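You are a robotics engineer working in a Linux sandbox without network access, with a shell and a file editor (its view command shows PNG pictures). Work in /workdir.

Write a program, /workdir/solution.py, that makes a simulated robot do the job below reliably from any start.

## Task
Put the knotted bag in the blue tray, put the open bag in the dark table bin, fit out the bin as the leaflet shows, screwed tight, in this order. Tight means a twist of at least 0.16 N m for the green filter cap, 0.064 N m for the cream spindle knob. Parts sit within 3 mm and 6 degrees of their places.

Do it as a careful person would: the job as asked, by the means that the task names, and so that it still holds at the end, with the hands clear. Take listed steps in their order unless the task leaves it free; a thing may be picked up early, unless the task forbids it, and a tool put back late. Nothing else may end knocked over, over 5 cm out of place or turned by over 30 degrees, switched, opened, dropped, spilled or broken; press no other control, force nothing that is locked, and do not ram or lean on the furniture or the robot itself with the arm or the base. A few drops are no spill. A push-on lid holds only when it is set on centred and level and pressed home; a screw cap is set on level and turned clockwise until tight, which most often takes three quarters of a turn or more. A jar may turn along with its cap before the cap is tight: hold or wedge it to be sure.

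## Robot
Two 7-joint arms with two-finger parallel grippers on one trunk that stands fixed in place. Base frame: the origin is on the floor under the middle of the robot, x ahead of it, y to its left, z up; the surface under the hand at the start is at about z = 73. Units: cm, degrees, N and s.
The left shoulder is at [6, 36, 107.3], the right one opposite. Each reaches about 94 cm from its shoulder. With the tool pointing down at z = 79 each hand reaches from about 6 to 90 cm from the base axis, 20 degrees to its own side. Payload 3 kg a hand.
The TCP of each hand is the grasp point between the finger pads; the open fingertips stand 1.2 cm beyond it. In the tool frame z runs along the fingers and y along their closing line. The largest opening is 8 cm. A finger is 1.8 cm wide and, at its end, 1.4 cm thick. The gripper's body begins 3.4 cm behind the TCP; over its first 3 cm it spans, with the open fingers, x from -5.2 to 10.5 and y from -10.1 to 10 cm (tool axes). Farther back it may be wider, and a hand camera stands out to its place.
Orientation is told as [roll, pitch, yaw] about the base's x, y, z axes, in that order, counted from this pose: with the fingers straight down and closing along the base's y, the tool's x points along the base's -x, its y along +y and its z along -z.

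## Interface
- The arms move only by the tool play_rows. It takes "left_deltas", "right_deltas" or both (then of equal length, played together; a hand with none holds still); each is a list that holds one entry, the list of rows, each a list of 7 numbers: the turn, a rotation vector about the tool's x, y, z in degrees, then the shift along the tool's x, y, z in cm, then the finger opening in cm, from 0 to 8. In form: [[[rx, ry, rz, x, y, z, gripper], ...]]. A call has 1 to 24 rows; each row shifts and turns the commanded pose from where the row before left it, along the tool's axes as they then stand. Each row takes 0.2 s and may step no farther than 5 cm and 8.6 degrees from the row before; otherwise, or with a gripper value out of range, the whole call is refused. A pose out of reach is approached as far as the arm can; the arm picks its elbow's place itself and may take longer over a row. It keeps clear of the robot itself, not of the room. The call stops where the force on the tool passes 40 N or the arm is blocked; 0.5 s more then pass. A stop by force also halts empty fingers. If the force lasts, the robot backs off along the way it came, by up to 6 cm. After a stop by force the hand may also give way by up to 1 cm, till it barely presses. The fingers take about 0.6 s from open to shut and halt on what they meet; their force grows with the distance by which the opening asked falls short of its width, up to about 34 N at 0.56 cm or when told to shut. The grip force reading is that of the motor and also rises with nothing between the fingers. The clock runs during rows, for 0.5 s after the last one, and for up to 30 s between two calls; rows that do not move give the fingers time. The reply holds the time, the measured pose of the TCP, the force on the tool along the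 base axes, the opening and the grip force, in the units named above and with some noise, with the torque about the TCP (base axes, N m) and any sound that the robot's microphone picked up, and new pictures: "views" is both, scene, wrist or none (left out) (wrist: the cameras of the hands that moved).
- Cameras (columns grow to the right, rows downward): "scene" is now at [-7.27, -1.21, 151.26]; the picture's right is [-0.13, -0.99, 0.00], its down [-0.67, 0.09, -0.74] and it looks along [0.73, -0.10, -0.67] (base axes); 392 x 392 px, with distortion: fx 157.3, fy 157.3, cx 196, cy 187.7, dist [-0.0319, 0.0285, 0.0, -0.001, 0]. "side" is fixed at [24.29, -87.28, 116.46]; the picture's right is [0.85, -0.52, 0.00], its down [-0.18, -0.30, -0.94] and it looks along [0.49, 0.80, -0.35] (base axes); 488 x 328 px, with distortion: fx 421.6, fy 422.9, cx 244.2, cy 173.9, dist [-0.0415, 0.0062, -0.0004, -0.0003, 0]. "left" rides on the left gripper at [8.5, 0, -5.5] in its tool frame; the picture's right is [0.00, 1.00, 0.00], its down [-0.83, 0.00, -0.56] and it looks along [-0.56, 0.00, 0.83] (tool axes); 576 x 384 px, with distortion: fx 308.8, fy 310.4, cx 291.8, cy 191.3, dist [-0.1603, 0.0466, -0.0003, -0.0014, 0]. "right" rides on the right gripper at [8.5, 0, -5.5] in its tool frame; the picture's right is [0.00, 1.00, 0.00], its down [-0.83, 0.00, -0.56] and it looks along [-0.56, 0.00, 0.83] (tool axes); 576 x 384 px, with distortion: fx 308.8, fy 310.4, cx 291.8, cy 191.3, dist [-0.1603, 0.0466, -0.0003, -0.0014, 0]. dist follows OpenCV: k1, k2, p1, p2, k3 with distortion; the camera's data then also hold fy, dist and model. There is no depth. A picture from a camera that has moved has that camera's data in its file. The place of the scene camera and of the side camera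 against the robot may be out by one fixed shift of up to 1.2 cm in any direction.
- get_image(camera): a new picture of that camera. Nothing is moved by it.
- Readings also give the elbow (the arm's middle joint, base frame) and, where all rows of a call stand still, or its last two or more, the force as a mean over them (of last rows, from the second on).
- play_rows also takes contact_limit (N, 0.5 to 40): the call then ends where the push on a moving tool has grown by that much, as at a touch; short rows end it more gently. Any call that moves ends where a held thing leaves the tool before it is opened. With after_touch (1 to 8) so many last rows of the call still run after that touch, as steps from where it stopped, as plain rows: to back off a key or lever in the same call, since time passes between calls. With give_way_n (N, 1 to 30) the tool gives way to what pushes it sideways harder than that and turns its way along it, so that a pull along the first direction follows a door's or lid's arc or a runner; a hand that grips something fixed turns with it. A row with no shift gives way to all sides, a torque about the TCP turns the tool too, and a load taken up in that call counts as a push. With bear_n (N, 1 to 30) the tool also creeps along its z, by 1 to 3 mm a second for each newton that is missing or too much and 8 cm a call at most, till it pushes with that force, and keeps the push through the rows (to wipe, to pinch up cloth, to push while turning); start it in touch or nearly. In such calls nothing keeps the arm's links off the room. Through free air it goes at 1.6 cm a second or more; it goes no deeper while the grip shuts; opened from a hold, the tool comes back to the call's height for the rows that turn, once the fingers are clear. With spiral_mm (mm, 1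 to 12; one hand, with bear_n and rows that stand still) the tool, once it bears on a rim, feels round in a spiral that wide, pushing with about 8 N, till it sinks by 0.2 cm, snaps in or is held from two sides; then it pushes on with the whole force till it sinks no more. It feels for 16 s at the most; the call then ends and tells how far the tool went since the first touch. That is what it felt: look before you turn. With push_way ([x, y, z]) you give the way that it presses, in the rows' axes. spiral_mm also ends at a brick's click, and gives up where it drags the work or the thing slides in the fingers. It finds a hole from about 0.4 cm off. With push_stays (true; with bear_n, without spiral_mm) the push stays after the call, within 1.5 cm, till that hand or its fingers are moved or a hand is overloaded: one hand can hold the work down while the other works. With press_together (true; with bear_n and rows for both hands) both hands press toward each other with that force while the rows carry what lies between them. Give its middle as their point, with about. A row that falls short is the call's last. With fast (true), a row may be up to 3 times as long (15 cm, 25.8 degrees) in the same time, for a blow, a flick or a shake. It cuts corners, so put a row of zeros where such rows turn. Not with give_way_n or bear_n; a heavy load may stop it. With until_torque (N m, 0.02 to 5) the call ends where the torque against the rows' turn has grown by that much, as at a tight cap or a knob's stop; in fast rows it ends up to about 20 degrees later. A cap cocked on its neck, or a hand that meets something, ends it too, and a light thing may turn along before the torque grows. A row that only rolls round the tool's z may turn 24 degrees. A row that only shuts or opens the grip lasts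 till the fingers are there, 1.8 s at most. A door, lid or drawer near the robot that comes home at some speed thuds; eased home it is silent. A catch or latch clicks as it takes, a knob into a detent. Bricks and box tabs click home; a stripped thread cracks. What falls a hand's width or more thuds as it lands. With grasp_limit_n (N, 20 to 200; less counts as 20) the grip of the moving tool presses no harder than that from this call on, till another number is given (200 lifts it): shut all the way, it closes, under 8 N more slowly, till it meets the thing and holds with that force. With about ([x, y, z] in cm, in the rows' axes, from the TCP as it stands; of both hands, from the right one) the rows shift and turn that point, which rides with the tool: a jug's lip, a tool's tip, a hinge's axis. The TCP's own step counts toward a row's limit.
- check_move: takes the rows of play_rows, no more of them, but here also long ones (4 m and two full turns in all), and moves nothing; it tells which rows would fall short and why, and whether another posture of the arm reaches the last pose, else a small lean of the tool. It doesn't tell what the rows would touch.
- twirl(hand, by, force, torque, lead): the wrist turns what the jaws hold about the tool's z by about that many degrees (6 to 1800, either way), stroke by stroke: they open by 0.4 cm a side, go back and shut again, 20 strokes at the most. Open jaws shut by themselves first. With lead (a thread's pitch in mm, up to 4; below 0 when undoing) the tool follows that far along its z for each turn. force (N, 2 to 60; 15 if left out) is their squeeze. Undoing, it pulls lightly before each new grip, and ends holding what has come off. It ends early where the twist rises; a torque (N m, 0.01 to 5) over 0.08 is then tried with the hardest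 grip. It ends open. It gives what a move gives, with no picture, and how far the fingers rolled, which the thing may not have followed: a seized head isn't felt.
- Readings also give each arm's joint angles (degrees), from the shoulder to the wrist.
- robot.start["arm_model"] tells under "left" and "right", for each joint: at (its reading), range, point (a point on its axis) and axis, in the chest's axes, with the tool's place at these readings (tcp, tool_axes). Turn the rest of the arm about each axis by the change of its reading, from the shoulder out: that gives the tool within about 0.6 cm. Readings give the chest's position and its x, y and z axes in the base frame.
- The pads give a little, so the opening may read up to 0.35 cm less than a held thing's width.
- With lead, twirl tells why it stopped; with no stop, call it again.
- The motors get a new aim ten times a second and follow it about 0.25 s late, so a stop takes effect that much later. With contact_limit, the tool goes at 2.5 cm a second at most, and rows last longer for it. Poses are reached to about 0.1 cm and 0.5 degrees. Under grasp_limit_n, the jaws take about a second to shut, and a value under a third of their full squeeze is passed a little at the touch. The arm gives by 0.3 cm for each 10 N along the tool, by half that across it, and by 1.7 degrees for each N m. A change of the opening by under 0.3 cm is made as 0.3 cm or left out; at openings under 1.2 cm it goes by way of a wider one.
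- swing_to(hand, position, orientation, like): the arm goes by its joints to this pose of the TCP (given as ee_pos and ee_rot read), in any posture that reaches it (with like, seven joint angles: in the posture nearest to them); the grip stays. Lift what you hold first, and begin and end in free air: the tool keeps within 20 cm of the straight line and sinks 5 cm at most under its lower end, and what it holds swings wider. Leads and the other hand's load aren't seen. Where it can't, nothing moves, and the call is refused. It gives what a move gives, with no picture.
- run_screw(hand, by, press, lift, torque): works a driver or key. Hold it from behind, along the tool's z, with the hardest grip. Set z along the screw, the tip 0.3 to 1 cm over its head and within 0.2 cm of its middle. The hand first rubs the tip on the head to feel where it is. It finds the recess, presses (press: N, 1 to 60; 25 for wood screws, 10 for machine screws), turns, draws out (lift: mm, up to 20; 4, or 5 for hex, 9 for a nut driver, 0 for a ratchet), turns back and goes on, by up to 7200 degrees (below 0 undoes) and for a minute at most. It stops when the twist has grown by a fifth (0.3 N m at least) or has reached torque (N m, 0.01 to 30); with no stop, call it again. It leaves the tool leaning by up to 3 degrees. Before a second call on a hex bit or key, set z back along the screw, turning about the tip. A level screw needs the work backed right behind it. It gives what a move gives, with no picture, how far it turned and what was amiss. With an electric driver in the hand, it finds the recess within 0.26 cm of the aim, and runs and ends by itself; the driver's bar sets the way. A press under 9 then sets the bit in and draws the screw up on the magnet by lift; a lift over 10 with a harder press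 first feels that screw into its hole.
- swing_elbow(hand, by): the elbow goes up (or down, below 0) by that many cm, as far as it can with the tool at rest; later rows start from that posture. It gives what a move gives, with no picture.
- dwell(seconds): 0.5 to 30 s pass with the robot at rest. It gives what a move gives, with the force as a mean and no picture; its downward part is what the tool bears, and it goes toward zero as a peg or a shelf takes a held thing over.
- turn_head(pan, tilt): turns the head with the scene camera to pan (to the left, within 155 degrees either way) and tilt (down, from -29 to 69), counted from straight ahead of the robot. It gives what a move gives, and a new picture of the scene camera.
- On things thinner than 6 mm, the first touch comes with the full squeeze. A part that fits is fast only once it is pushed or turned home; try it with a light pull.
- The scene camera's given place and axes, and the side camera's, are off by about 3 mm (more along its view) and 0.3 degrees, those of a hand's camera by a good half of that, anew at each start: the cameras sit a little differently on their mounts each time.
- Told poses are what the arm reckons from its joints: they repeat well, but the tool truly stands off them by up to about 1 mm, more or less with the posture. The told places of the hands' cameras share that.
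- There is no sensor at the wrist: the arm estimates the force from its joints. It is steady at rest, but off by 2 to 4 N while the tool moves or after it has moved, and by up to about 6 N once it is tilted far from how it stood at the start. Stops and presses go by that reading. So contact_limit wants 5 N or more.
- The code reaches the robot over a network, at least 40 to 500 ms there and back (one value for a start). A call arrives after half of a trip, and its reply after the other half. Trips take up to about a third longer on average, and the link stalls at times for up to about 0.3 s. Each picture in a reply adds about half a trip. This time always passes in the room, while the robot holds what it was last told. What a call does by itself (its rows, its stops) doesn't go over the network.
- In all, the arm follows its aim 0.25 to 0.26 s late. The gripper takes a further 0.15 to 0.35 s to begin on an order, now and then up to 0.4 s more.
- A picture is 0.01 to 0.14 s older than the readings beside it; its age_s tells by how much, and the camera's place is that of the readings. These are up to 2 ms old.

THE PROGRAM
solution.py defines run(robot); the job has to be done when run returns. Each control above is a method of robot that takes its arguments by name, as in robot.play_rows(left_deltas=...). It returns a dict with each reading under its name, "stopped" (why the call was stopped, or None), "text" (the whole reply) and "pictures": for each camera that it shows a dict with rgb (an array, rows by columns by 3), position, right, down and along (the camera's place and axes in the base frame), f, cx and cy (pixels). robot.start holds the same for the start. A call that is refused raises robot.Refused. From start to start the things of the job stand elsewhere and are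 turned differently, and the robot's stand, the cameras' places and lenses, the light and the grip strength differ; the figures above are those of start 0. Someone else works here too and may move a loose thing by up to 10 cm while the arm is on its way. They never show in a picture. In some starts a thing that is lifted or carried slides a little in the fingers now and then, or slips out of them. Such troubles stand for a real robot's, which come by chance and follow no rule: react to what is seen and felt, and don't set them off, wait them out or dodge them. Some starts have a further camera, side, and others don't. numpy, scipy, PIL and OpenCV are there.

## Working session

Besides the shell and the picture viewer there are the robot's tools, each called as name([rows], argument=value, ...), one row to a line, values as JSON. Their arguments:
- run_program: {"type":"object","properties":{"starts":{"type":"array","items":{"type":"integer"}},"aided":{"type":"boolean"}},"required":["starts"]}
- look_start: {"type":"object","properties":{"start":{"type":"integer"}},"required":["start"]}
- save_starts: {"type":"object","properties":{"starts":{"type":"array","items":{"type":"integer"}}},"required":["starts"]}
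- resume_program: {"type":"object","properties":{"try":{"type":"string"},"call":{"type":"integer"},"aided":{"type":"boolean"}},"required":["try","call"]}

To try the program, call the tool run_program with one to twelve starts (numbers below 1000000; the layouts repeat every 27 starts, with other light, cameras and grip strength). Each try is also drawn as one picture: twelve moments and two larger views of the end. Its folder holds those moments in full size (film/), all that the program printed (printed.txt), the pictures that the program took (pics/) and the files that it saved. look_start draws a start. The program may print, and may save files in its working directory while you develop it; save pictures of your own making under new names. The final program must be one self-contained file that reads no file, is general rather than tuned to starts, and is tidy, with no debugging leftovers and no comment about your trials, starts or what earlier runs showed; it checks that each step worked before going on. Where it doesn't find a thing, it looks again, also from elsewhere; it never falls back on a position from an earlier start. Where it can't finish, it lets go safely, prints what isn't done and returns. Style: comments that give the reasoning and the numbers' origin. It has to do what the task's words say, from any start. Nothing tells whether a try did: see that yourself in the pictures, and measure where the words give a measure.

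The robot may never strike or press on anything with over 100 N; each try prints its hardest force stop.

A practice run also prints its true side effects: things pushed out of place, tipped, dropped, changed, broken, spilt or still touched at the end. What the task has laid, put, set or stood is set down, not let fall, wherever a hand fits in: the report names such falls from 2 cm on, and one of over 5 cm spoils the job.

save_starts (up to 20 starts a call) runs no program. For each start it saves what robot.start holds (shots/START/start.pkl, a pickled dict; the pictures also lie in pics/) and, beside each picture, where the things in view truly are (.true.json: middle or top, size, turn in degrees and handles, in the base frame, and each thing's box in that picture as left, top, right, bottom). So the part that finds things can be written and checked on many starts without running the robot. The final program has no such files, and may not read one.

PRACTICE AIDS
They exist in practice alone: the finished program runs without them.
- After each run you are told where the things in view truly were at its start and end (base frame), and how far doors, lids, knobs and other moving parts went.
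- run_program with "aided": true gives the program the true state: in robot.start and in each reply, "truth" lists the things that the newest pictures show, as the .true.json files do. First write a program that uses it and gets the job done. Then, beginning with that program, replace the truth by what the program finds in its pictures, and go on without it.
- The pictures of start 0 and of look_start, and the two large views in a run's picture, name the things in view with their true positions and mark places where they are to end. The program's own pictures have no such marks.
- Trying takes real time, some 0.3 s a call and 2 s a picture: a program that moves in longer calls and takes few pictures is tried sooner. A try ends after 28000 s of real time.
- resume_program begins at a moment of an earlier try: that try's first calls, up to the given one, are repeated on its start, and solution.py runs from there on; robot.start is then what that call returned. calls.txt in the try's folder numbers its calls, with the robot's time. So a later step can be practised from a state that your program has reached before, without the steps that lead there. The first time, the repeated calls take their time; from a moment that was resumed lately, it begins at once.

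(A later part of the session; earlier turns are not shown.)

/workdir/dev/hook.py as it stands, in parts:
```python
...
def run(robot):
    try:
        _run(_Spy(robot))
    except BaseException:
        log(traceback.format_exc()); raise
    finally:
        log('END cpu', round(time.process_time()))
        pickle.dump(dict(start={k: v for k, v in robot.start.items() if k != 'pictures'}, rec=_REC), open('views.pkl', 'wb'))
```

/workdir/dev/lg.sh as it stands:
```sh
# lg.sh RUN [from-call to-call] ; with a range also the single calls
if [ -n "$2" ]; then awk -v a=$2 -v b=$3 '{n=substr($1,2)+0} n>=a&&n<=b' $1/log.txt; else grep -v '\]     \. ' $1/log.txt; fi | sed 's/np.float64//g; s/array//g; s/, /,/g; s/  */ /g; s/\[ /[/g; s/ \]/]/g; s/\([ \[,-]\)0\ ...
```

run_program(starts=[0], aided=true)

```text
start 0: the program crashed; ended at 163 s after 75 calls; force stops 0; side effects: bin rim is still touched; picture: runs/010_start0/film.png
truly, at the start (base frame, cm): knotted bag middle [73.1, -6.5, 83.8], turned -90.0 degrees; carry tray top [65.6, 22.2, 74.3], turned -90.0 degrees; open bag middle [65.6, 8.0, 78.6]; green rim ring middle [81.9, 28.6, 75.0], turned -84.0 degrees; cream bin lid middle [85.1, 6.3, 75.7], turned -90.0 degrees; charcoal filter middle [60.9, -24.8, 75.0], turned 73.0 degrees; small bag roll middle [75.6, -30.0, 77.0], turned -90.0 degrees; small bag roll middle [75.6, -38.0, 77.0], turned -90.0 degrees; round wooden brush middle [62.9, -50.0, 77.7], turned 50.0 degrees; small scent bottle middle [74.6, -46.0, 78.8], turned -90.0 degrees; green filter cap middle [62.6, -38.0, 75.2], turned -90.0 degrees; cream spindle knob middle [85.0, -24.3, 74.8], turned 111.0 degrees; cream spindle knob middle [81.7, -49.4, 74.8], turned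 -124.0 degrees; blue tray middle [65.6, 22.2, 75.6], turned -90.0 degrees; dark table bin middle [73.1, -12.0, 81.2], turned -90.0 degrees; beige work board middle [74.1, -11.5, 73.4], turned -90.0 degrees
truly, at the end (base frame, cm): knotted bag middle [65.5, 22.1, 82.6], turned -90.0 degrees; carry tray top [65.6, 22.2, 74.3], turned -90.0 degrees; open bag middle [73.7, -7.3, 80.3]; green rim ring middle [59.5, 23.8, 104.7], turned -107.0 degrees; cream bin lid middle [85.1, 6.3, 75.7], turned -90.0 degrees; charcoal filter middle [60.9, -24.8, 75.0], turned 73.0 degrees; small bag roll middle [75.6, -30.0, 77.0], turned -90.0 degrees; small bag roll middle [75.6, -38.0, 77.0], turned -90.0 degrees; round wooden brush middle [62.9, -50.0, 77.7], turned 50.0 degrees; small scent bottle middle [74.6, -46.0, 78.8], turned -90.0 degrees; green filter cap middle [62.6, -38.0, 75.2], turned -90.0 degrees; cream spindle knob middle [85.0, -24.3, 74.8], turned 111.0 degrees; cream spindle knob middle [81.7, -49.4, 74.8], turned -124.0 degrees; blue tray middle [65.6, 22.2, 75.6], turned -90.0 degrees
Traceback (most recent call last):
  File "solution.py", line 1238, in run
    _run(_Spy(robot))
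    ~~~~^^^^^^^^^^^^^
  File "solution.py", line 1176, in run
    Job(robot).run()
    ~~~~~~~~~~~~~~^^
  File "solution.py", line 1172, in run
    self.fit(part)
    ~~~~~~~~^^^^^^
  File "solution.py", line 1213, in g
    t0 = time.process_time(); r = f(*a, **k); _S['dt'] = time.process_time() - t0
                                  ~^^^^^^^^^
  File "solution.py", line 1162, in fit
    self.insert(arm, grip.put_yaw, 22.0 if part.kind in (RING, LID) else 10.0)
    ~~~~~~~~~~~^^^^^^^^^^^^^^^^^^^^^^^^^^^^^^^^^^^^^^^^^^^^^^^^^^^^^^^^^^^^^^^
  File "solution.py", line 1213, in g
    t0 = time.process_time(); r = f(*a, **k); _S['dt'] = time.process_time() - t0
                                  ~^^^^^^^^^
  File "solution.py", line 1089, in insert
    rim = self.sight_seat(arm, yaw)
  File "solution.py", line 1213, in g
    t0 = time.process_time(); r = f(*a, **k); _S['dt'] = time.process_time() - t0
                                  ~^^^^^^^^^
  File "solution.py", line 1080, in sight_seat
    self.find_again(part.host.base, [view])
    ~~~~~~~~~~~~~~~^^^^^^^^^^^^^^^^^^^^^^^^
  File "solution.py", line 1213, in g
    t0 = time.process_time(); r = f(*a, **k); _S['dt'] = time.process_time() - t0
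                                  ~^^^^^^^^^
  File "solution.py", line 954, in find_again
    self.survey([thing], views)
    ~~~~~~~~~~~^^^^^^^^^^^^^^^^
  File "solution.py", line 1213, in g
    t0 = time.process_time(); r = f(*a, **k); _S['dt'] = time.process_time() - t0
                                  ~^^^^^^^^^
  File "solution.py", line 943, in survey
    raise Trouble("not seen: " + ", ".join(thing.name for thing in missing))
<run_path>.Trouble: not seen: bin
```

```bash
cd /workdir && sed -i 's/        log(traceback.format_exc()); raise/        log(traceback.format_exc()[-900:]); builtins.print("CRASH")/' dev/hook.py; dev/lg.sh runs/010_start0 | sed -n '30,90p' | grep -v "^ " | W=170 cut -c1-190; ls runs/010_start0/pics/*.png | xargs -n1 basename | tr '\n' ' '
```

```text
[10 12s] fit brush 4 merit .36 edges .62 [63.03 -50. 73.9] d [.03 .5 .] axis [. . 1.] yaw .0 ERR [.13 -. .] yaw 50.0 tilt 0
[10 12s] fit brush 4 merit .35 edges .61 [63.03 -50. 73.9] d [-.47 -. .] axis [. . 1.] yaw .0 ERR [.13 -. .] yaw 50.0 tilt 0
[10 12s] fit brush 4 merit -.06 edges .37 [72.66 30.55 73.9] d [.66 .05 .] axis [. . 1.] yaw .0 ERR [9.76 80.55 .] yaw 50.0 tilt 0
[10 12s] fit brush 4 merit -.06 edges .37 [72.66 30.55 73.9] d [.66 .05 .] axis [. . 1.] yaw .0 ERR [9.76 80.55 .] yaw 50.0 tilt 0
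[10 12s] search brush True {} 3.0s
[10 12s] fit bag roll 4 merit .67 edges .79 [75.69 -38. 73.9] d [-.31 -. .] axis [. . 1.] yaw .0 ERR [.09 -. .] yaw -90.0 tilt 0
[10 12s] fit bag roll 4 merit .67 edges .79 [75.69 -38. 73.9] d [-.31 -. .] axis [. . 1.] yaw .0 ERR [.09 -. .] yaw -90.0 tilt 0
[10 12s] fit bag roll 4 merit .62 edges .77 [75.73 -29.97 73.9] d [-.27 .03 .] axis [. . 1.] yaw .0 ERR [.13 .03 .] yaw -90.0 tilt 0
[10 12s] fit bag roll 4 merit .62 edges .77 [75.73 -29.97 73.9] d [-.27 .03 .] axis [. . 1.] yaw .0 ERR [.13 .03 .] yaw -90.0 tilt 0
[10 12s] search bag roll True {} 1.1s
[10 12s] fit bag roll 4 merit .62 edges .77 [75.73 -29.97 73.9] d [-.27 .03 .] axis [. . 1.] yaw .0 ERR [.13 .03 .] yaw -90.0 tilt 0
[10 12s] fit bag roll 4 merit .62 edges .77 [75.73 -29.97 73.9] d [-.27 .03 .] axis [. . 1.] yaw .0 ERR [.13 .03 .] yaw -90.0 tilt 0
[10 12s] search bag roll True {} .9s
[10 12s] fit filter cap 4 merit .82 edges .86 [62.77 -37.93 73.9] d [-.23 .07 .] axis [. . 1.] yaw .0 ERR [.17 .07 .] yaw -90.0 tilt 0
[10 12s] fit filter cap 4 merit .82 edges .86 [62.77 -37.93 73.9] d [-.73 -.43 .] axis [. . 1.] yaw .0 ERR [.17 .07 .] yaw -90.0 tilt 0
[10 12s] search filter cap True {} .3s
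[10 12s] fit filter 4 merit 1.00 edges 1.00 [61.02 -24.68 73.9] d [.02 -.18 .] axis [. . 1.] yaw .0 ERR [.12 .12 .] yaw 73.0 tilt 0
[10 12s] fit filter 4 merit -.25 edges .33 [87.29 -53.4 73.9] d [1.29 .6 .] axis [. . 1.] yaw .0 ERR [26.39 -28.6 .] yaw 73.0 tilt 0
[10 12s] fit filter 4 merit -.69 edges .20 [54.43 -28.25 73.9] d [1.43 -1.25 .] axis [. . 1.] yaw .0 ERR [-6.47 -3.45 .] yaw 73.0 tilt 0
[10 12s] fit filter 4 merit -.18 edges .26 [83.87 -53.3 73.9] d [.37 .7 .] axis [. . 1.] yaw .0 ERR [22.97 -28.5 .] yaw 73.0 tilt 0
[10 12s] search filter True {} .9s
[10 12s] fit spindle knob 4 merit .16 edges .35 [82.21 -49.76 73.9] d [.21 -.26 .] axis [. . 1.] yaw .0 ERR [.51 -.36 .] yaw -124.0 tilt 0
[10 12s] fit spindle knob 4 merit .16 edges .35 [82.21 -49.76 73.9] d [.21 -.26 .] axis [. . 1.] yaw .0 ERR [.51 -.36 .] yaw -124.0 tilt 0
[10 12s] fit spindle knob 4 merit .29 edges .42 [85.61 -24.37 73.9] d [.11 .13 .] axis [. . 1.] yaw .0 ERR [.61 -.07 .] yaw 111.0 tilt 0
[10 12s] fit spindle knob 4 merit .31 edges .51 [85.19 -24.29 73.9] d [-.31 -.29 .] axis [. . 1.] yaw .0 ERR [.19 .01 .] yaw 111.0 tilt 0
[10 12s] search spindle knob True {} 1.1s
[10 12s] fit spindle knob 4 merit .16 edges .35 [82.21 -49.76 73.9] d [.21 -.26 .] axis [. . 1.] yaw .0 ERR [.51 -.36 .] yaw -124.0 tilt 0
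[10 12s] fit spindle knob 4 merit .16 edges .35 [82.21 -49.76 73.9] d [.21 -.26 .] axis [. . 1.] yaw .0 ERR [.51 -.36 .] yaw -124.0 tilt 0
[10 12s] fit spindle knob 4 merit -.37 edges .18 [53.32 20.75 73.9] d [.32 -.25 .] axis [. . 1.] yaw .0 ERR [-31.68 45.05 .] yaw 111.0 tilt 0
[10 12s] fit spindle knob 4 merit -.31 edges .20 [53.25 25.6 73.9] d [.25 .1 .] axis [. . 1.] yaw .0 ERR [-31.75 49.9 .] yaw 111.0 tilt 0
[10 12s] search spindle knob True {} 1.1s
[10 12s] STEP knotted bag
[10 12s] grip knotted bag left [.37,-15.0,.0,5.8,.0,.0] .7s
[13 34s] fit bin 1 merit .12 edges .54 [73.11 -6.44 73.9] d [-.08 .03 .] axis [. . 1.] yaw .1 ERR [.01 .06 .] yaw -90.0 tilt 0
[15 38s] fit bin 1 merit .26 edges .65 [73.13 -6.44 73.9] d [.02 -.01 .] axis [. . 1.] yaw .1 ERR [.03 .06 .] yaw -90.0 tilt 0
[15 38s] fit bin 2 merit .20 edges .60 [73.12 -6.44 73.9] d [-.01 . .] axis [. . 1.] yaw .1 ERR [.02 .06 .] yaw -90.0 tilt 0
[18 44s] sight_seat
[22 53s] held knotted bag [3.71 . 13.74] [-.26 . -.97] -> (([3.77, . ,14.66]),([-.26,-. ,-.96]),(0.22302158273381295)) ERR [-.01 .01 .07] yaw -90.0 tilt 0
[22 53s] fit tray 1 merit .41 edges .72 [65.61 22.2 73.9] d [-. -.08 .] axis [. . 1.] yaw .7 ERR [.01 -. .] yaw -90.0 tilt 0
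[25 56s] held knotted bag [3.71 . 13.74] [-.26 . -.97] -> (([3.71, . ,14.6]),([-.25,-. ,-.97]),(0.25735294117647056)) ERR [-.01 -. -.] yaw -90.0 tilt 0
[25 56s] fit tray 1 merit .89 edges 1.00 [65.61 22.21 73.9] d [. .01 .] axis [. . 1.] yaw -.1 ERR [.01 .01 .] yaw -90.0 tilt 0
[27 60s] leave knotted bag
[30 64s] fit knotted bag 1 merit .36 edges .41 [65.36 22.1 74.3] d [-.24 -.11 .] axis [. . 1.] yaw .0 ERR [-.14 . .] yaw -90.0 tilt 0
[30 64s] STEP open bag
[30 64s] grip open bag left [.69,.0,1.0,3.3,35.0,35.0] .7s
[33 69s] fit open bag 1 merit .42 edges .32 [65.39 7.91 73.9] d [-.2 -.35 .] axis [. . 1.] yaw .0 ERR [-.21 -.09 .] yaw None tilt 
[35 73s] fit open bag 1 merit .43 edges .30 [65.44 8.25 73.9] d [.05 .34 .] axis [. . 1.] yaw .0 ERR [-.16 .25 .] yaw None tilt 
[35 73s] fit open bag 2 merit .45 edges .34 [65.34 8.15 73.83] d [-.09 -.1 -.07] axis [. . 1.] yaw .0 ERR [-.26 .15 -.07] yaw None tilt 
[37 76s] sight_seat
[40 82s] held open bag [-.07 -4.4 10.12] [-. . -1.] -> (([.21,-4.4 ,10.]),([-.03,-. ,-1.]),(0.33540372670807456)) ERR [-.21 -.06 -.08] yaw None tilt 
[40 82s] fit bin 1 merit .28 edges .57 [73.08 -6.5 73.9] d [-.04 -.06 .] axis [. . 1.] yaw -.3 ERR [-.02 -. .] yaw -90.0 tilt 0
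[43 86s] held open bag [-.07 -4.4 10.12] [-. . -1.] -> (([.2 ,-4.4 ,10.58]),([-.07, . ,-1.]),(0.3582887700534759)) ERR [-.16 -. -.07] yaw None tilt 
[43 86s] fit bin 1 merit .41 edges .70 [73.13 -6.44 73.9] d [.05 .06 .] axis [. . 1.] yaw -.0 ERR [.03 .06 .] yaw -90.0 tilt 0
[46 94s] leave open bag
[49 97s] fit open bag 1 merit .41 edges .33 [73.52 -7.05 75.5] d [.39 -.61 .] axis [. . 1.] yaw .0 ERR [-.18 .25 .] yaw None tilt 
[49 97s] STEP rim ring
[49 97s] grip rim ring left [.01,.0,1.0,4.4,25.0,25.0] 1.4s
[52 104s] fit rim ring 1 merit .62 edges .71 [82.05 28.62 73.58] d [.14 .01 -.32] axis [-.03 .01 1.] yaw .0 ERR [.15 .02 -.32] yaw -84.0 tilt 0
[54 110s] fit rim ring 1 merit .37 edges .54 [82.23 28.71 73.6] d [.18 .09 .02] axis [-.03 . 1.] yaw -.0 ERR [.33 .11 -.3] yaw -84.0 tilt 0
[54 110s] fit rim ring 2 merit .43 edges .55 [82.03 28.64 73.7] d [-.2 -.07 .09] axis [-.02 -.01 1.] yaw -.0 ERR [.13 .04 -.2] yaw -84.0 tilt 0
[56 114s] insert
000_left.png 000_right.png 000_scene.png 000_side.png 003_left.png 004_left.png 005_right.png 007_right.png 010_left.png 012_right.png 016_left.png 019_left.png 028_left.png 031_left.png 038_left.png 042_left.png 044_left.png 051_left.png 055_left.png 063_left.png 067_left.png 070_left.png 076_left.png 080_left.png 081_right.png 085_left.png 086_right.png 090_left.png 091_right.png 095_left.png 096_right.png 
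```

```bash
cd /workdir && ls && ls src dev && wc -l src/*.py
```

```text
dev
pics
runs
shots
solution.py
src
start0
v
dev:
base.py
build.sh
cam.py
e1.py
e2.py
e3.py
e4.py
e5.py
fit.py
hook.py
lay.py
lg.sh
lib.py
mont.py
s1.py
t1.py
t2.py
t3.py
t4.py
t5.py
t6.py
t7.py
t8.py
t9.py
tab.py
tab.txt
truthmap.py

src:
00_head.py
10_motion.py
20_things.py
30_vision.py
40_scene.py
50_plan.py
60_job.py
   21 src/00_head.py
  193 src/10_motion.py
  251 src/20_things.py
  212 src/30_vision.py
   93 src/40_scene.py
  114 src/50_plan.py
  292 src/60_job.py
 1176 total
```

```bash
cd /workdir && cat src/00_head.py src/10_motion.py
```

```text
"""Change the bag of a table bin and fit the bin out as its leaflet shows.

Order of work: knotted bag into the tray, open bag into the bin, then the leaflet's steps: rim
ring, lid, charcoal filter, filter cap (screwed), two bag rolls, two spindle knobs (screwed),
brush and scent bottle.

Every thing has a small model (outline and colours). It is found by colour in pictures of the
hand cameras and pinned down by fitting the model's edges. The same models are the obstacles
from which each grip, each carrying height and each screwing stroke is chosen.

Units are cm, degrees, N and N m; places are in the robot's base frame unless said otherwise.
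"""

import collections
import functools
import itertools

import cv2
import numpy as np
from scipy.ndimage import maximum_filter
from scipy.spatial.transform import Rotation

# ------------------------------------------------------------------ the arms

TOOL_DOWN = np.diag([-1.0, 1.0, -1.0])      # the tool's axes at roll = pitch = yaw = 0
UP = np.array([0.0, 0.0, 1.0])
WRIST_BACK, WRIST_ASIDE = 20.7, 8.8         # wrist centre from the TCP (arm_model)
REACH = 71.1                                # shoulder to wrist centre; the straight arm gives 71.9
CAMERA_MOUNT = np.array([8.5, 0.0, -5.5])   # a hand camera's nominal place in the tool's frame
LINK_RADIUS = 5.5
GIVE = 0.047                                # cm that the arm yields for each N of a push down
ROWS_PER_CALL = 24


class Trouble(Exception):
    """A step went wrong; it may be tried anew after a fresh look."""


class Slipped(Trouble):
    """The held part has left the fingers."""


def unit(v):
    return v / (np.linalg.norm(v, axis=-1, keepdims=True) + 1e-12)


def turn(axis, degrees):
    return Rotation.from_rotvec(np.asarray(axis) * degrees, degrees=True).as_matrix()


def tool_axes(yaw, pitch=0.0, roll=0.0):
    """Below zero, pitch leans the hand back to its camera's side, about the closing line."""
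    angles = np.stack(np.broadcast_arrays(roll, pitch, yaw), axis=-1)
    return Rotation.from_euler("xyz", angles, degrees=True).as_matrix() @ TOOL_DOWN


def swing(a, b):
    """The shortest rotation that takes direction a to direction b."""
    normal = np.cross(a, b)
    return turn(unit(normal), np.degrees(np.arctan2(np.linalg.norm(normal), np.dot(a, b))))


def angle_between(a, b):
    return np.degrees(Rotation.from_matrix(a.T @ b).magnitude())


class Arm:
    """One arm: its readings, and moves to poses in the base frame."""

    def __init__(self, robot, side):
        self.robot, self.side = robot, side
        self.outward = 1.0 if side == "left" else -1.0
        start = robot.start
        self.shoulder = np.add(start["chest position"], start["arm_model"][side]["point"][0])
        self.opening = min(8.0, start[side + "_gripper_width"])
        self.held = None            # the part in the fingers,
        self.held_pos = None        # its foot and
        self.held_axis = None       # its axis, in the tool's frame
        self.mount = CAMERA_MOUNT
        self.board_hue = np.zeros(2)    # as its camera renders it
        self._read(start)

    def _read(self, reply):
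        roll, pitch, yaw = reply[self.side + "_ee_rot"]
        self.axes = tool_axes(yaw, pitch, roll)
        self.pos = np.array(reply[self.side + "_ee_pos"], float)
        self.force = np.array(reply[self.side + "_ft_force"], float)
        self.torque = np.array(reply[self.side + "_wrist_torque"], float)
        self.width = reply[self.side + "_gripper_width"]
        self.stopped = reply["stopped"]
        self.picture = reply.get("pictures", {}).get(self.side)

    def angles(self, axes):
        """Yaw, pitch and roll, the yaw counted within the turn that the last joint allows."""
        roll, pitch, yaw = Rotation.from_matrix(axes @ TOOL_DOWN).as_euler("xyz", degrees=True)
        middle = -60.0 * self.outward
        return np.array([(yaw - middle + 180.0) % 360.0 - 180.0 + middle, pitch, roll])

    def posture(self, pos, axes):
        """For one pose or many: wrist centre, the way from it up the forearm, the last joint's angle."""
        along = axes[..., 2]
        top = pos - WRIST_BACK * along
        forearm = unit(self.shoulder - top)
        for _ in range(2):
            aside = unit(forearm - along * (forearm * along).sum(axis=-1, keepdims=True))
            wrist = top + WRIST_ASIDE * aside
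            span = np.linalg.norm(self.shoulder - wrist, axis=-1, keepdims=True)
            line = (self.shoulder - wrist) / span
            # Triangle of upper arm (32.7) and forearm (39.3), whose roll axis is 12 degrees steeper.
            rise = np.arccos(np.clip((span ** 2 + 39.3 ** 2 - 32.7 ** 2) / (2 * span * 39.3), -1, 1)) + 0.21
            forearm = np.cos(rise) * line + np.sin(rise) * unit(UP - line * line[..., 2:])
        x, y, _ = np.einsum("...i,...ij->j...", aside, axes)
        joint = np.degrees(np.arctan2(self.outward * y, x))
        return wrist, forearm, (joint + 225.0) % 360.0 - 225.0

    def spare_reach(self, pos, axes):
        """How far the arm is from being stretched (cm); below 0 where it can't take the pose."""
        wrist, _, joint = self.posture(pos, axes)
        in_range = (-190.0 < joint) & (joint < 100.0)       # the last joint's, less 19 degrees at each end
        return np.where(in_range, REACH - np.linalg.norm(self.shoulder - wrist, axis=-1), -1.0)

    def path(self, start, goal, step):
        """Poses on the straight line from start to goal, one for each row."""
        a, b = self.angles(start[1]), self.angles(goal[1])
        count = int(max(1, np.ceil(np.linalg.norm(goal[0] - start[0]) / step), np.ceil(np.abs(b - a).sum() / 7.5)))
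        return [(start[0] + (goal[0] - start[0]) * k / count, tool_axes(*(a + (b - a) * k / count)))
                for k in range(1, count + 1)]

    def play(self, poses, **options):
        """Step through poses, counted from the measured one. True if no call was stopped."""
        pos, axes, rows = self.pos, self.axes, []
        for new_pos, new_axes in poses:
            spin = Rotation.from_matrix(axes.T @ new_axes).as_rotvec(degrees=True)
            rows.append([float(v) for v in (*spin, *((new_pos - pos) @ axes), self.opening)])
            pos, axes = new_pos, new_axes
        for first in range(0, len(rows), ROWS_PER_CALL):
            chunk = {self.side + "_deltas": [rows[first:first + ROWS_PER_CALL]]}
            self._read(self.robot.play_rows(**chunk, **options))
            if self.held is not None and self.width < self.held.kind.widths[0]:
                raise Slipped(f"the {self.held.name} left the fingers")
            if self.stopped:
                return False
        return True

    def move(self, *goals, step=3.0):
        """Go through free air by way of the goals."""
        poses = [(self.pos, self.axes)]
        for goal in goals:
            poses += self.path(poses[-1], goal, step)
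        if not self.play(poses[1:]):
            raise Trouble(f"the {self.side} hand was stopped on its way ({self.stopped})")
        if np.linalg.norm(self.pos - poses[-1][0]) > 0.5:
            self.settle(*poses[-1], within=0.3)

    def settle(self, pos, axes, within=0.04):
        """Joint friction leaves about 1 mm; asking again for what is missing works that off."""
        for _ in range(5):
            if np.linalg.norm((pos - self.pos) * [1, 1, 0.4]) < within and angle_between(self.axes, axes) < 0.5:
                break
            self.play(self.path((self.pos, self.axes), (pos, axes), 2.0))
        if np.linalg.norm(pos - self.pos) > 0.5:
            raise Trouble(f"the {self.side} hand does not get to its place")

    def feel(self, shift, limit=6.0, step=0.25):
        """Shift slowly until something is touched. True if it was."""
        poses = self.path((self.pos, self.axes), (self.pos + shift, self.axes), step)
        return not self.play(poses, contact_limit=limit)

    def shift(self, shift, step=1.0):
        return self.play(self.path((self.pos, self.axes), (self.pos + shift, self.axes), step))

    def jaws(self, opening, squeeze=200):
        self.opening = float(opening)
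        self.play([(self.pos, self.axes)], grasp_limit_n=squeeze)

    def look(self):
        self.play([(self.pos, self.axes)], views="wrist")
        return View(self.picture, self)

    def links(self, pos, axes):
        """Middles of balls of LINK_RADIUS that cover wrist and forearm, which bulges to the outer side."""
        wrist, forearm, _ = self.posture(pos, axes)
        bulge = 7.5 * self.outward * unit(np.cross(axes[..., 2], forearm))
        return np.stack([pos - WRIST_BACK * axes[..., 2], wrist, wrist + bulge, wrist + bulge + 8 * forearm,
                         wrist + 0.5 * bulge + 16 * forearm, wrist + 24 * forearm], axis=-2)

    def held_pose(self):
        return self.pos + self.axes @ self.held_pos, self.axes @ self.held_axis

    def pose_for(self, foot, yaw):
        """The tool's pose that has the held part upright with its foot at that point."""
        axes = tool_axes(yaw)
        axes = swing(axes @ self.held_axis, UP) @ axes
        return foot - axes @ self.held_pos, axes


@functools.lru_cache(maxsize=None)
def hand_points(opening):
    """Points on the hand's lower surface in the tool's frame: (fingers, the rest).

    The sizes are those of the robot's description and of pictures of one hand taken by the other.
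    """
    fingers = [(x, side * (opening / 2 + y), z) for side in (-1, 1) for x in (-0.95, 0.0, 0.95)
               for y, z in ((0.0, 1.2), (1.4, 1.2), (1.4, -0.6), (2.0, -1.4), (2.6, -2.2))]
    body = [(x * half_x, y, z) for z, half_x, half_y in ((-3.4, 2.0, 9.8), (-4.8, 2.3, 10.3), (-7.0, 2.7, 10.4),
                                                         (-10.3, 3.2, 10.4))
            for x in (-1, 0, 1) for y in np.linspace(-half_y, half_y, 15)]
    back_box = [(x, y, z) for x in (-3.3, -5.3) for y in (-1.6, 0.0, 1.6) for z in (-4.6, -5.8, -7.0, -8.3)]
    camera = [(x, y, z) for x, z in ((4.0, -8.6), (5.7, -7.8), (7.3, -6.4), (8.4, -5.6), (9.5, -4.9), (10.9, -7.0))
              for y in (-1.4, 0.0, 1.4)]
    flange = [(4.6 * np.cos(a), 4.6 * np.sin(a), z) for z in (-10.5, -14.0, -18.0)
              for a in np.linspace(0, 2 * np.pi, 12, endpoint=False)]
    handle = [(-d, side * d, -11.0) for d in (5.0, 7.2) for side in (-1, 1)]
    return np.array(fingers), np.array(body + back_box + camera + flange + handle)
```

```bash
cd /workdir && cat src/20_things.py
```

```text
# ---------------------------------------------------------------- the things

TABLE_Z = 73.0
BOARD_Z = TABLE_Z + 0.9     # the work board is 9 mm thick
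WORK_X, WORK_Y = (48.0, 98.0), (-62.0, 62.0)    # the part of the table that the hands reach

# Ranges of log brightness, log(green / red) and log(green / blue), each less that of the beige
# board in the same picture, which takes out exposure and colour cast. Measured on the parts.
COLOURS = {
    "green": ((-1.3, 0.4), (0.26, 0.8), (0.45, 1.3)),
    "lime": ((-0.9, 0.6), (0.11, 0.21), (0.22, 0.62)),
    "cream": ((0.08, 0.9), (0.015, 0.06), (-0.09, -0.03)),
    "pale": ((-0.5, 0.6), (-0.01, 0.12), (-0.11, 0.05)),
    "dark": ((-2.5, -0.35), (0.02, 0.1), (-0.23, -0.09)),
    "black": ((-3.5, -0.6), (-0.03, 0.2), (-0.23, 0.15)),
    "blue": ((-0.6, 0.5), (0.25, 0.39), (-0.36, -0.23)),
    "teal": ((-0.8, 0.4), (0.45, 1.1), (-0.16, -0.02)),
    "wood": ((-0.7, 0.4), (-0.25, -0.1), (0.1, 0.31)),
    "straw": ((-1.2, -0.2), (-0.12, -0.01), (0.08, 0.27)),
}


class Kind:
    """The shape of a thing, and how it is held.

    outline: (radius, height, colour of the next stretch) from the middle of the foot outward,
        up and over the top; the thing is this line turned about its axis.
    extras:  more such outlines, each with its place on the thing.
    slab:    half length, half width, height and colour of a rectangular base.
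    grip:    height above the foot at which the lowest corner of the fingertips is to be.
    grip_radius: for things taken by their wall, the wall's distance from the axis.
    widths:  the least and the most that the jaws read when they hold it.
    """

    def __init__(self, name, outline, extras=(), slab=None, grip=0.0, grip_radius=0.0, widths=(0.0, 0.0)):
        self.name, self.slab = name, slab
        self.grip, self.grip_radius, self.widths = grip, grip_radius, widths
        self.pieces = [((0.0, 0.0), outline)] + list(extras)
        self.radius = max(point[0] for point in outline)
        self.height = max(point[1] for point in outline)
        self.colour = [point[2] for point in outline if point[2] != "pale"][-1]
        self.faces = [np.array(column) for column in zip(*itertools.chain(*self.stretches()))][:4]
        self.paint, self.surround = self._colour_samples()
        self.hull = np.vstack([lathe(point, np.linspace(0, 2 * np.pi, 8 + 3 * int(point[0]), endpoint=False))
                               for point in outline])

    def stretches(self):
        """Each straight stretch of the outlines: place, its two ends, its outward normal, its colour."""
        for place, outline in self.pieces:
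            yield [(np.array([*place, 0.0]), np.array(a[:2], float), np.array(b[:2], float),
                    unit(np.array([b[1] - a[1], a[0] - b[0]], float)), a[2]) for a, b in zip(outline, outline[1:])]

    def _colour_samples(self):
        """Points on the surface with their normal, area and colour; and points just off each corner
        of the outline with the normals of the two faces that meet there."""
        paint, surround = [], []
        round_about = np.linspace(0, 2 * np.pi, 8, endpoint=False)
        for piece in itertools.islice(self.stretches(), 1):
            for place, a, b, normal, colour in piece:
                length = np.linalg.norm(b - a)
                for share in ((0.25, 0.75) if length > 1.4 else (0.5,)):
                    middle = a + share * (b - a)
                    for point, facing in zip(lathe(middle, round_about + share), lathe(normal, round_about + share)):
                        paint.append((place + point, facing, middle[0] * min(length, max(1.4, length / 2)), colour))
            for (place, _, b, before, _), (_, _, _, after, _) in zip(piece, piece[1:]):
                if before[0] * after[1] - before[1] * after[0] > 0.3 and before[0] + after[0] > 0 and not self.slab:
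                    off = b + (0.5 + 0.1 * self.radius) * unit(before + after)
                    surround += zip(place + lathe(off, round_about), lathe(before, round_about),
                                    lathe(after, round_about))
        if self.slab:
            half_x, half_y, top, colour, middle = self.slab
            for x, y in itertools.product(np.linspace(-0.9, 0.9, 5), repeat=2):
                point = np.array([middle[0] + x * half_x, middle[1] + y * half_y, top])
                paint.append((point, UP, half_x * half_y / 6, colour))
                if max(abs(x), abs(y)) > 0.8:
                    surround.append((point + 2.4 * np.array([x, y, 0]), UP, -UP))
        return [np.array(column) for column in zip(*paint)], [np.array(column) for column in zip(*surround)]

    def hides(self, points, eye, swell=-0.03):
        """Which points have a face of the thing, moved out by swell, between them and eye (in its frame)."""
        place, a, b, normal = self.faces
        start, way = points[..., None, :] - place, unit(eye - points)[..., None, :]
        # Each face is a cone: outward * radius + upward * height = level. Solve for the line of sight.
        (outward, upward), level = normal.T, (normal * a).sum(axis=1) + swell
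        rest, fall = level - upward * start[..., 2], upward * way[..., 2]
        square = outward ** 2 * (way[..., :2] ** 2).sum(axis=-1) - fall ** 2 + 1e-12
        half = outward ** 2 * (start[..., :2] * way[..., :2]).sum(axis=-1) + rest * fall
        root = np.sqrt(np.maximum(half ** 2 - square * (outward ** 2 * (start[..., :2] ** 2).sum(axis=-1) - rest ** 2), 0))
        # Of the two crossings, this is the one where the face looks toward the eye.
        distance = (np.sign(outward) * root - half) / square
        met = start + distance[..., None] * way
        flat = np.stack([np.hypot(met[..., 0], met[..., 1]), met[..., 2]], axis=-1)
        length = np.linalg.norm(b - a, axis=1)
        along = ((flat - (a + b) / 2) * (b - a)).sum(axis=-1) / length
        on_face = (np.abs((flat * normal).sum(axis=-1) - level) < 1e-3) & (np.abs(along) < length / 2 + max(swell, 0))
        return (on_face & (distance > 0.15)).any(axis=-1)

    def edges(self, eye):
        """Points and directions of the edges that show from eye, all in the thing's own frame."""
        points, directions = [], []
        for piece in self.stretches():
            seen_from = eye - piece[0][0]
            bearing, away = np.arctan2(seen_from[1], seen_from[0]), np.hypot(*seen_from[:2])
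            for (place, _, b, before, colour), (_, _, _, after, next_colour) in zip(piece, piece[1:]):
                angles = bearing + np.linspace(0, 2 * np.pi, int(12 + 14 * b[0]), endpoint=False)
                rim = lathe(b, angles)
                sight = unit(seen_from - rim)
                one, other = ((lathe(normal, angles) * sight).sum(1) for normal in (before, after))
                shows = one * other < 0
                if colour != next_colour or before @ after < 0.5:
                    shows |= (one > 0) & (other > 0)
                points.append(place + rim[shows])
                directions.append(lathe((1.0, 0.0), angles + np.pi / 2)[shows])
            for place, a, b, normal, _ in piece:
                # A wall shows as two lines, where the line of sight grazes it.
                cosine = (normal @ a - normal[1] * seen_from[2]) / (normal[0] * away + 1e-9)
                count = int(np.linalg.norm(b - a) / 0.3)
                if abs(cosine) < 1 and normal[0] > 0 and count:
                    for angle in bearing + np.array([[-1.0], [1.0]]) * np.arccos(cosine):
                        low, high = lathe(a, angle), lathe(b, angle)
                        points.append(place + low + (np.arange(count)[:, None] + 0.5) / count * (high - low))
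                        directions.append(np.repeat(unit(high - low), count, axis=0))
        if self.slab:
            half_x, half_y, top, _, middle = self.slab
            corners = np.array([(middle[0] + x * half_x, middle[1] + y * half_y, top)
                                for x, y in ((-1, -1), (1, -1), (1, 1), (-1, 1), (-1, -1))])
            for a, b in zip(corners, corners[1:]):
                points.append(a + np.linspace(0.1, 0.9, 25)[:, None] * (b - a))
                directions.append(np.tile(unit(b - a), (25, 1)))
        return np.vstack(points), np.vstack(directions)


def lathe(point, angles):
    """A (radius, height) pair turned about the z axis by each of the angles."""
    return np.stack([point[0] * np.cos(angles), point[0] * np.sin(angles), np.full(len(angles), point[1])], axis=1)


def socket(inner, top):
    return [(inner + 0.31, 1.5, "dark"), (inner + 0.31, top, "dark"), (inner, top, "dark"), (inner, 1.5, "dark")]


# All sizes were measured in close pictures of the parts. The bin's frame has its origin under
# the middle of the drum; its y axis points from the sockets to the drum.
SPINDLES = ((-3.3, -10.2), (3.3, -10.2))
BRUSH_SOCKET, BOTTLE_SOCKET = (-3.3, -15.5), (3.3, -15.5)
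SPINDLE = [(0.37, 1.8, "pale"), (0.37, 8.0, "pale"), (0.3, 8.1, "pale"), (0.3, 9.4, "pale"), (0, 9.4, "pale")]

BIN = Kind("bin", [(5.8, 1.5, "dark"), (6.55, 14.6, "dark"), (6.3, 14.6, "black"), (5.55, 1.6, "black"),
                   (0, 1.6, "dark")],
           extras=[(BRUSH_SOCKET, socket(2.04, 3.0)), (BOTTLE_SOCKET, socket(1.64, 3.82)),
                   (SPINDLES[0], SPINDLE), (SPINDLES[1], SPINDLE)],
           slab=(7.2, 13.0, 1.35, "dark", (0.0, -5.5)))
TRAY = Kind("tray", [(5.0, 0.4, "blue"), (0, 0.4, "blue")], slab=(6.45, 6.45, 3.45, "blue", (0.0, 0.0)))
KNOTTED_BAG = Kind("knotted bag", [(0, 0, "green"), (3.4, 0, "green"), (4.6, 3.0, "green"), (4.6, 7.5, "green"),
                                   (3.3, 10.0, "green"), (0.9, 12.4, "green"), (1.9, 16.5, "green"),
                                   (0, 16.5, "green")], grip=13.0, widths=(1.0, 3.2))
OPEN_BAG = Kind("open bag", [(0, 0, "green"), (4.0, 0, "green"), (5.0, 10.9, "green"), (4.95, 10.9, "green"),
                             (4.0, 0.5, "pale"), (2.6, 0.3, "green"), (0, 0.3, "green")],
                grip=9.15, grip_radius=4.9, widths=(0.06, 0.7))
RING = Kind("rim ring", [(5.55, 0, "lime"), (6.15, 0, "lime"), (6.15, 0.8, "lime"), (6.95, 0.8, "lime"),
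                         (6.95, 2.15, "lime"), (5.57, 2.2, "lime"), (5.55, 0, "lime"), (6.15, 0, "lime")],
            grip=0.7, grip_radius=6.25, widths=(1.1, 1.8))
LID = Kind("lid", [(5.4, 0.7, "pale"), (6.7, 0.7, "pale"), (6.68, 1.1, "cream"), (1.9, 1.7, "pale"),
                   (1.9, 3.6, "cream"), (1.55, 3.6, "pale"), (1.55, 2.6, "pale")], grip=2.1, widths=(3.5, 4.1))
FILTER = Kind("filter", [(0, 0, "dark"), (1.47, 0, "dark"), (1.47, 2.17, "dark"), (0, 2.2, "dark")],
              grip=1.1, widths=(2.6, 3.2))
CAP = Kind("filter cap", [(0, 0, "lime"), (2.45, 0, "lime"), (2.45, 2.68, "lime"), (0, 2.7, "lime")],
           grip=0.8, widths=(4.5, 5.2))
ROLL = Kind("bag roll", [(0.45, 0, "green"), (1.73, 0, "green"), (1.74, 1.75, "pale"), (1.74, 4.25, "green"),
                         (1.72, 6.18, "green"), (0.45, 6.2, "green"), (0.45, 5.9, "green")],
            grip=4.4, widths=(3.1, 3.7))
KNOB = Kind("spindle knob", [(0.7, 0.35, "pale"), (1.36, 0.4, "pale"), (1.36, 1.6, "cream"), (1.12, 1.88, "cream"),
                             (0, 1.9, "cream")], grip=0.45, widths=(2.4, 3.0))
BRUSH = Kind("brush", [(0, 0, "straw"), (1.85, 0, "straw"), (1.8, 2.0, "wood"), (1.95, 2.4, "wood"),
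                       (1.9, 3.2, "wood"), (1.5, 3.7, "wood"), (0.87, 4.0, "wood"), (0.87, 5.2, "wood"),
                       (1.4, 5.8, "wood"), (1.42, 6.9, "wood"), (1.15, 7.4, "wood"), (0.6, 7.67, "wood"),
                       (0, 7.7, "wood")], grip=5.4, widths=(2.4, 3.1))
BOTTLE = Kind("scent bottle", [(0, 0, "pale"), (1.55, 0.05, "pale"), (1.56, 6.6, "pale"), (0.8, 7.5, "pale"),
                               (1.03, 7.7, "teal"), (1.03, 9.72, "teal"), (0, 9.8, "teal")],
              grip=7.8, widths=(1.7, 2.3))
TIGHT = {CAP: 0.16, KNOB: 0.064}    # the task's least twists


class Thing:
    """A thing of the job: where the middle of its foot is, how it is turned, and where it belongs.

    seat is the place for its foot in the frame of its host.
    """

    def __init__(self, kind, host=None, seat=None):
        self.kind, self.name = kind, kind.name
        self.host, self.seat = host, seat
        self.pos, self.axes = None, np.eye(3)
        self.rests_on = None        # the thing that it stands in or on, if any

    @property
    def tilt(self):
        return np.degrees(np.arccos(np.clip(self.axes[2, 2], -1, 1)))

    @property
    def home(self):
        return self.host.at(*self.seat)

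    @property
    def base(self):
        """The lowest thing of the stack that it is part of."""
        return self.rests_on.base if self.rests_on else self

    def at(self, x, y, z):
        return self.pos + self.axes @ np.array([x, y, z])

    def columns(self):
        """The room it takes, as upright columns: x, y, half length, half width, turn, corner radius, top."""
        columns, lean = [], np.sin(np.radians(self.tilt))
        for place, outline in self.kind.pieces:
            levels = [(r, z) for r, z, _ in outline if r > 0]
            if lean < 0.2:
                levels = [(r, z) for r, z in levels if not any(s >= r - 0.05 and (h - z) * self.axes[2, 2] > 0
                                                               for s, h in levels)]
            else:
                levels += [np.mean(pair, axis=0) for pair in zip(levels, levels[1:])]
            for radius, height in levels:
                x, y, z = self.at(*place, height)
                columns.append((x, y, 0.0, 0.0, 0.0, radius, z + radius * lean))
        if self.kind.slab:
            half_x, half_y, top, _, middle = self.kind.slab
            x, y, z = self.at(*middle, top + 0.1)
            columns.append((x, y, half_x, half_y, np.arctan2(self.axes[1, 0], self.axes[0, 0]), 0.0, z))
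        return columns


def aside_and_above(points, things):
    """For each point and each column of the things: how far the point is beside it, and above it."""
    board = (0.0, 0.0, 0.0, 0.0, 0.0, 999.0, BOARD_Z)
    columns = [board] + [column for thing in things for column in thing.columns()]
    x, y, half_x, half_y, angle, radius, top = np.array(columns, np.float32).T
    points = points.astype(np.float32)
    dx, dy = points[..., 0, None] - x, points[..., 1, None] - y
    along = np.abs(dx * np.cos(angle) + dy * np.sin(angle)) - half_x
    across = np.abs(dy * np.cos(angle) - dx * np.sin(angle)) - half_y
    aside = np.hypot(np.maximum(along, 0), np.maximum(across, 0)) + np.minimum(np.maximum(along, across), 0) - radius
    return aside, points[..., 2, None] - top


def gaps(points, things, board=False):
    """Each point's distance from the nearest of the things (or the board); below 0 inside one."""
    aside, above = aside_and_above(points, things)
    distance = np.hypot(np.maximum(aside, 0), np.maximum(above, 0)) + np.minimum(np.maximum(aside, above), 0)
    return distance[..., 0 if board else 1:].min(axis=-1, initial=np.inf)
```

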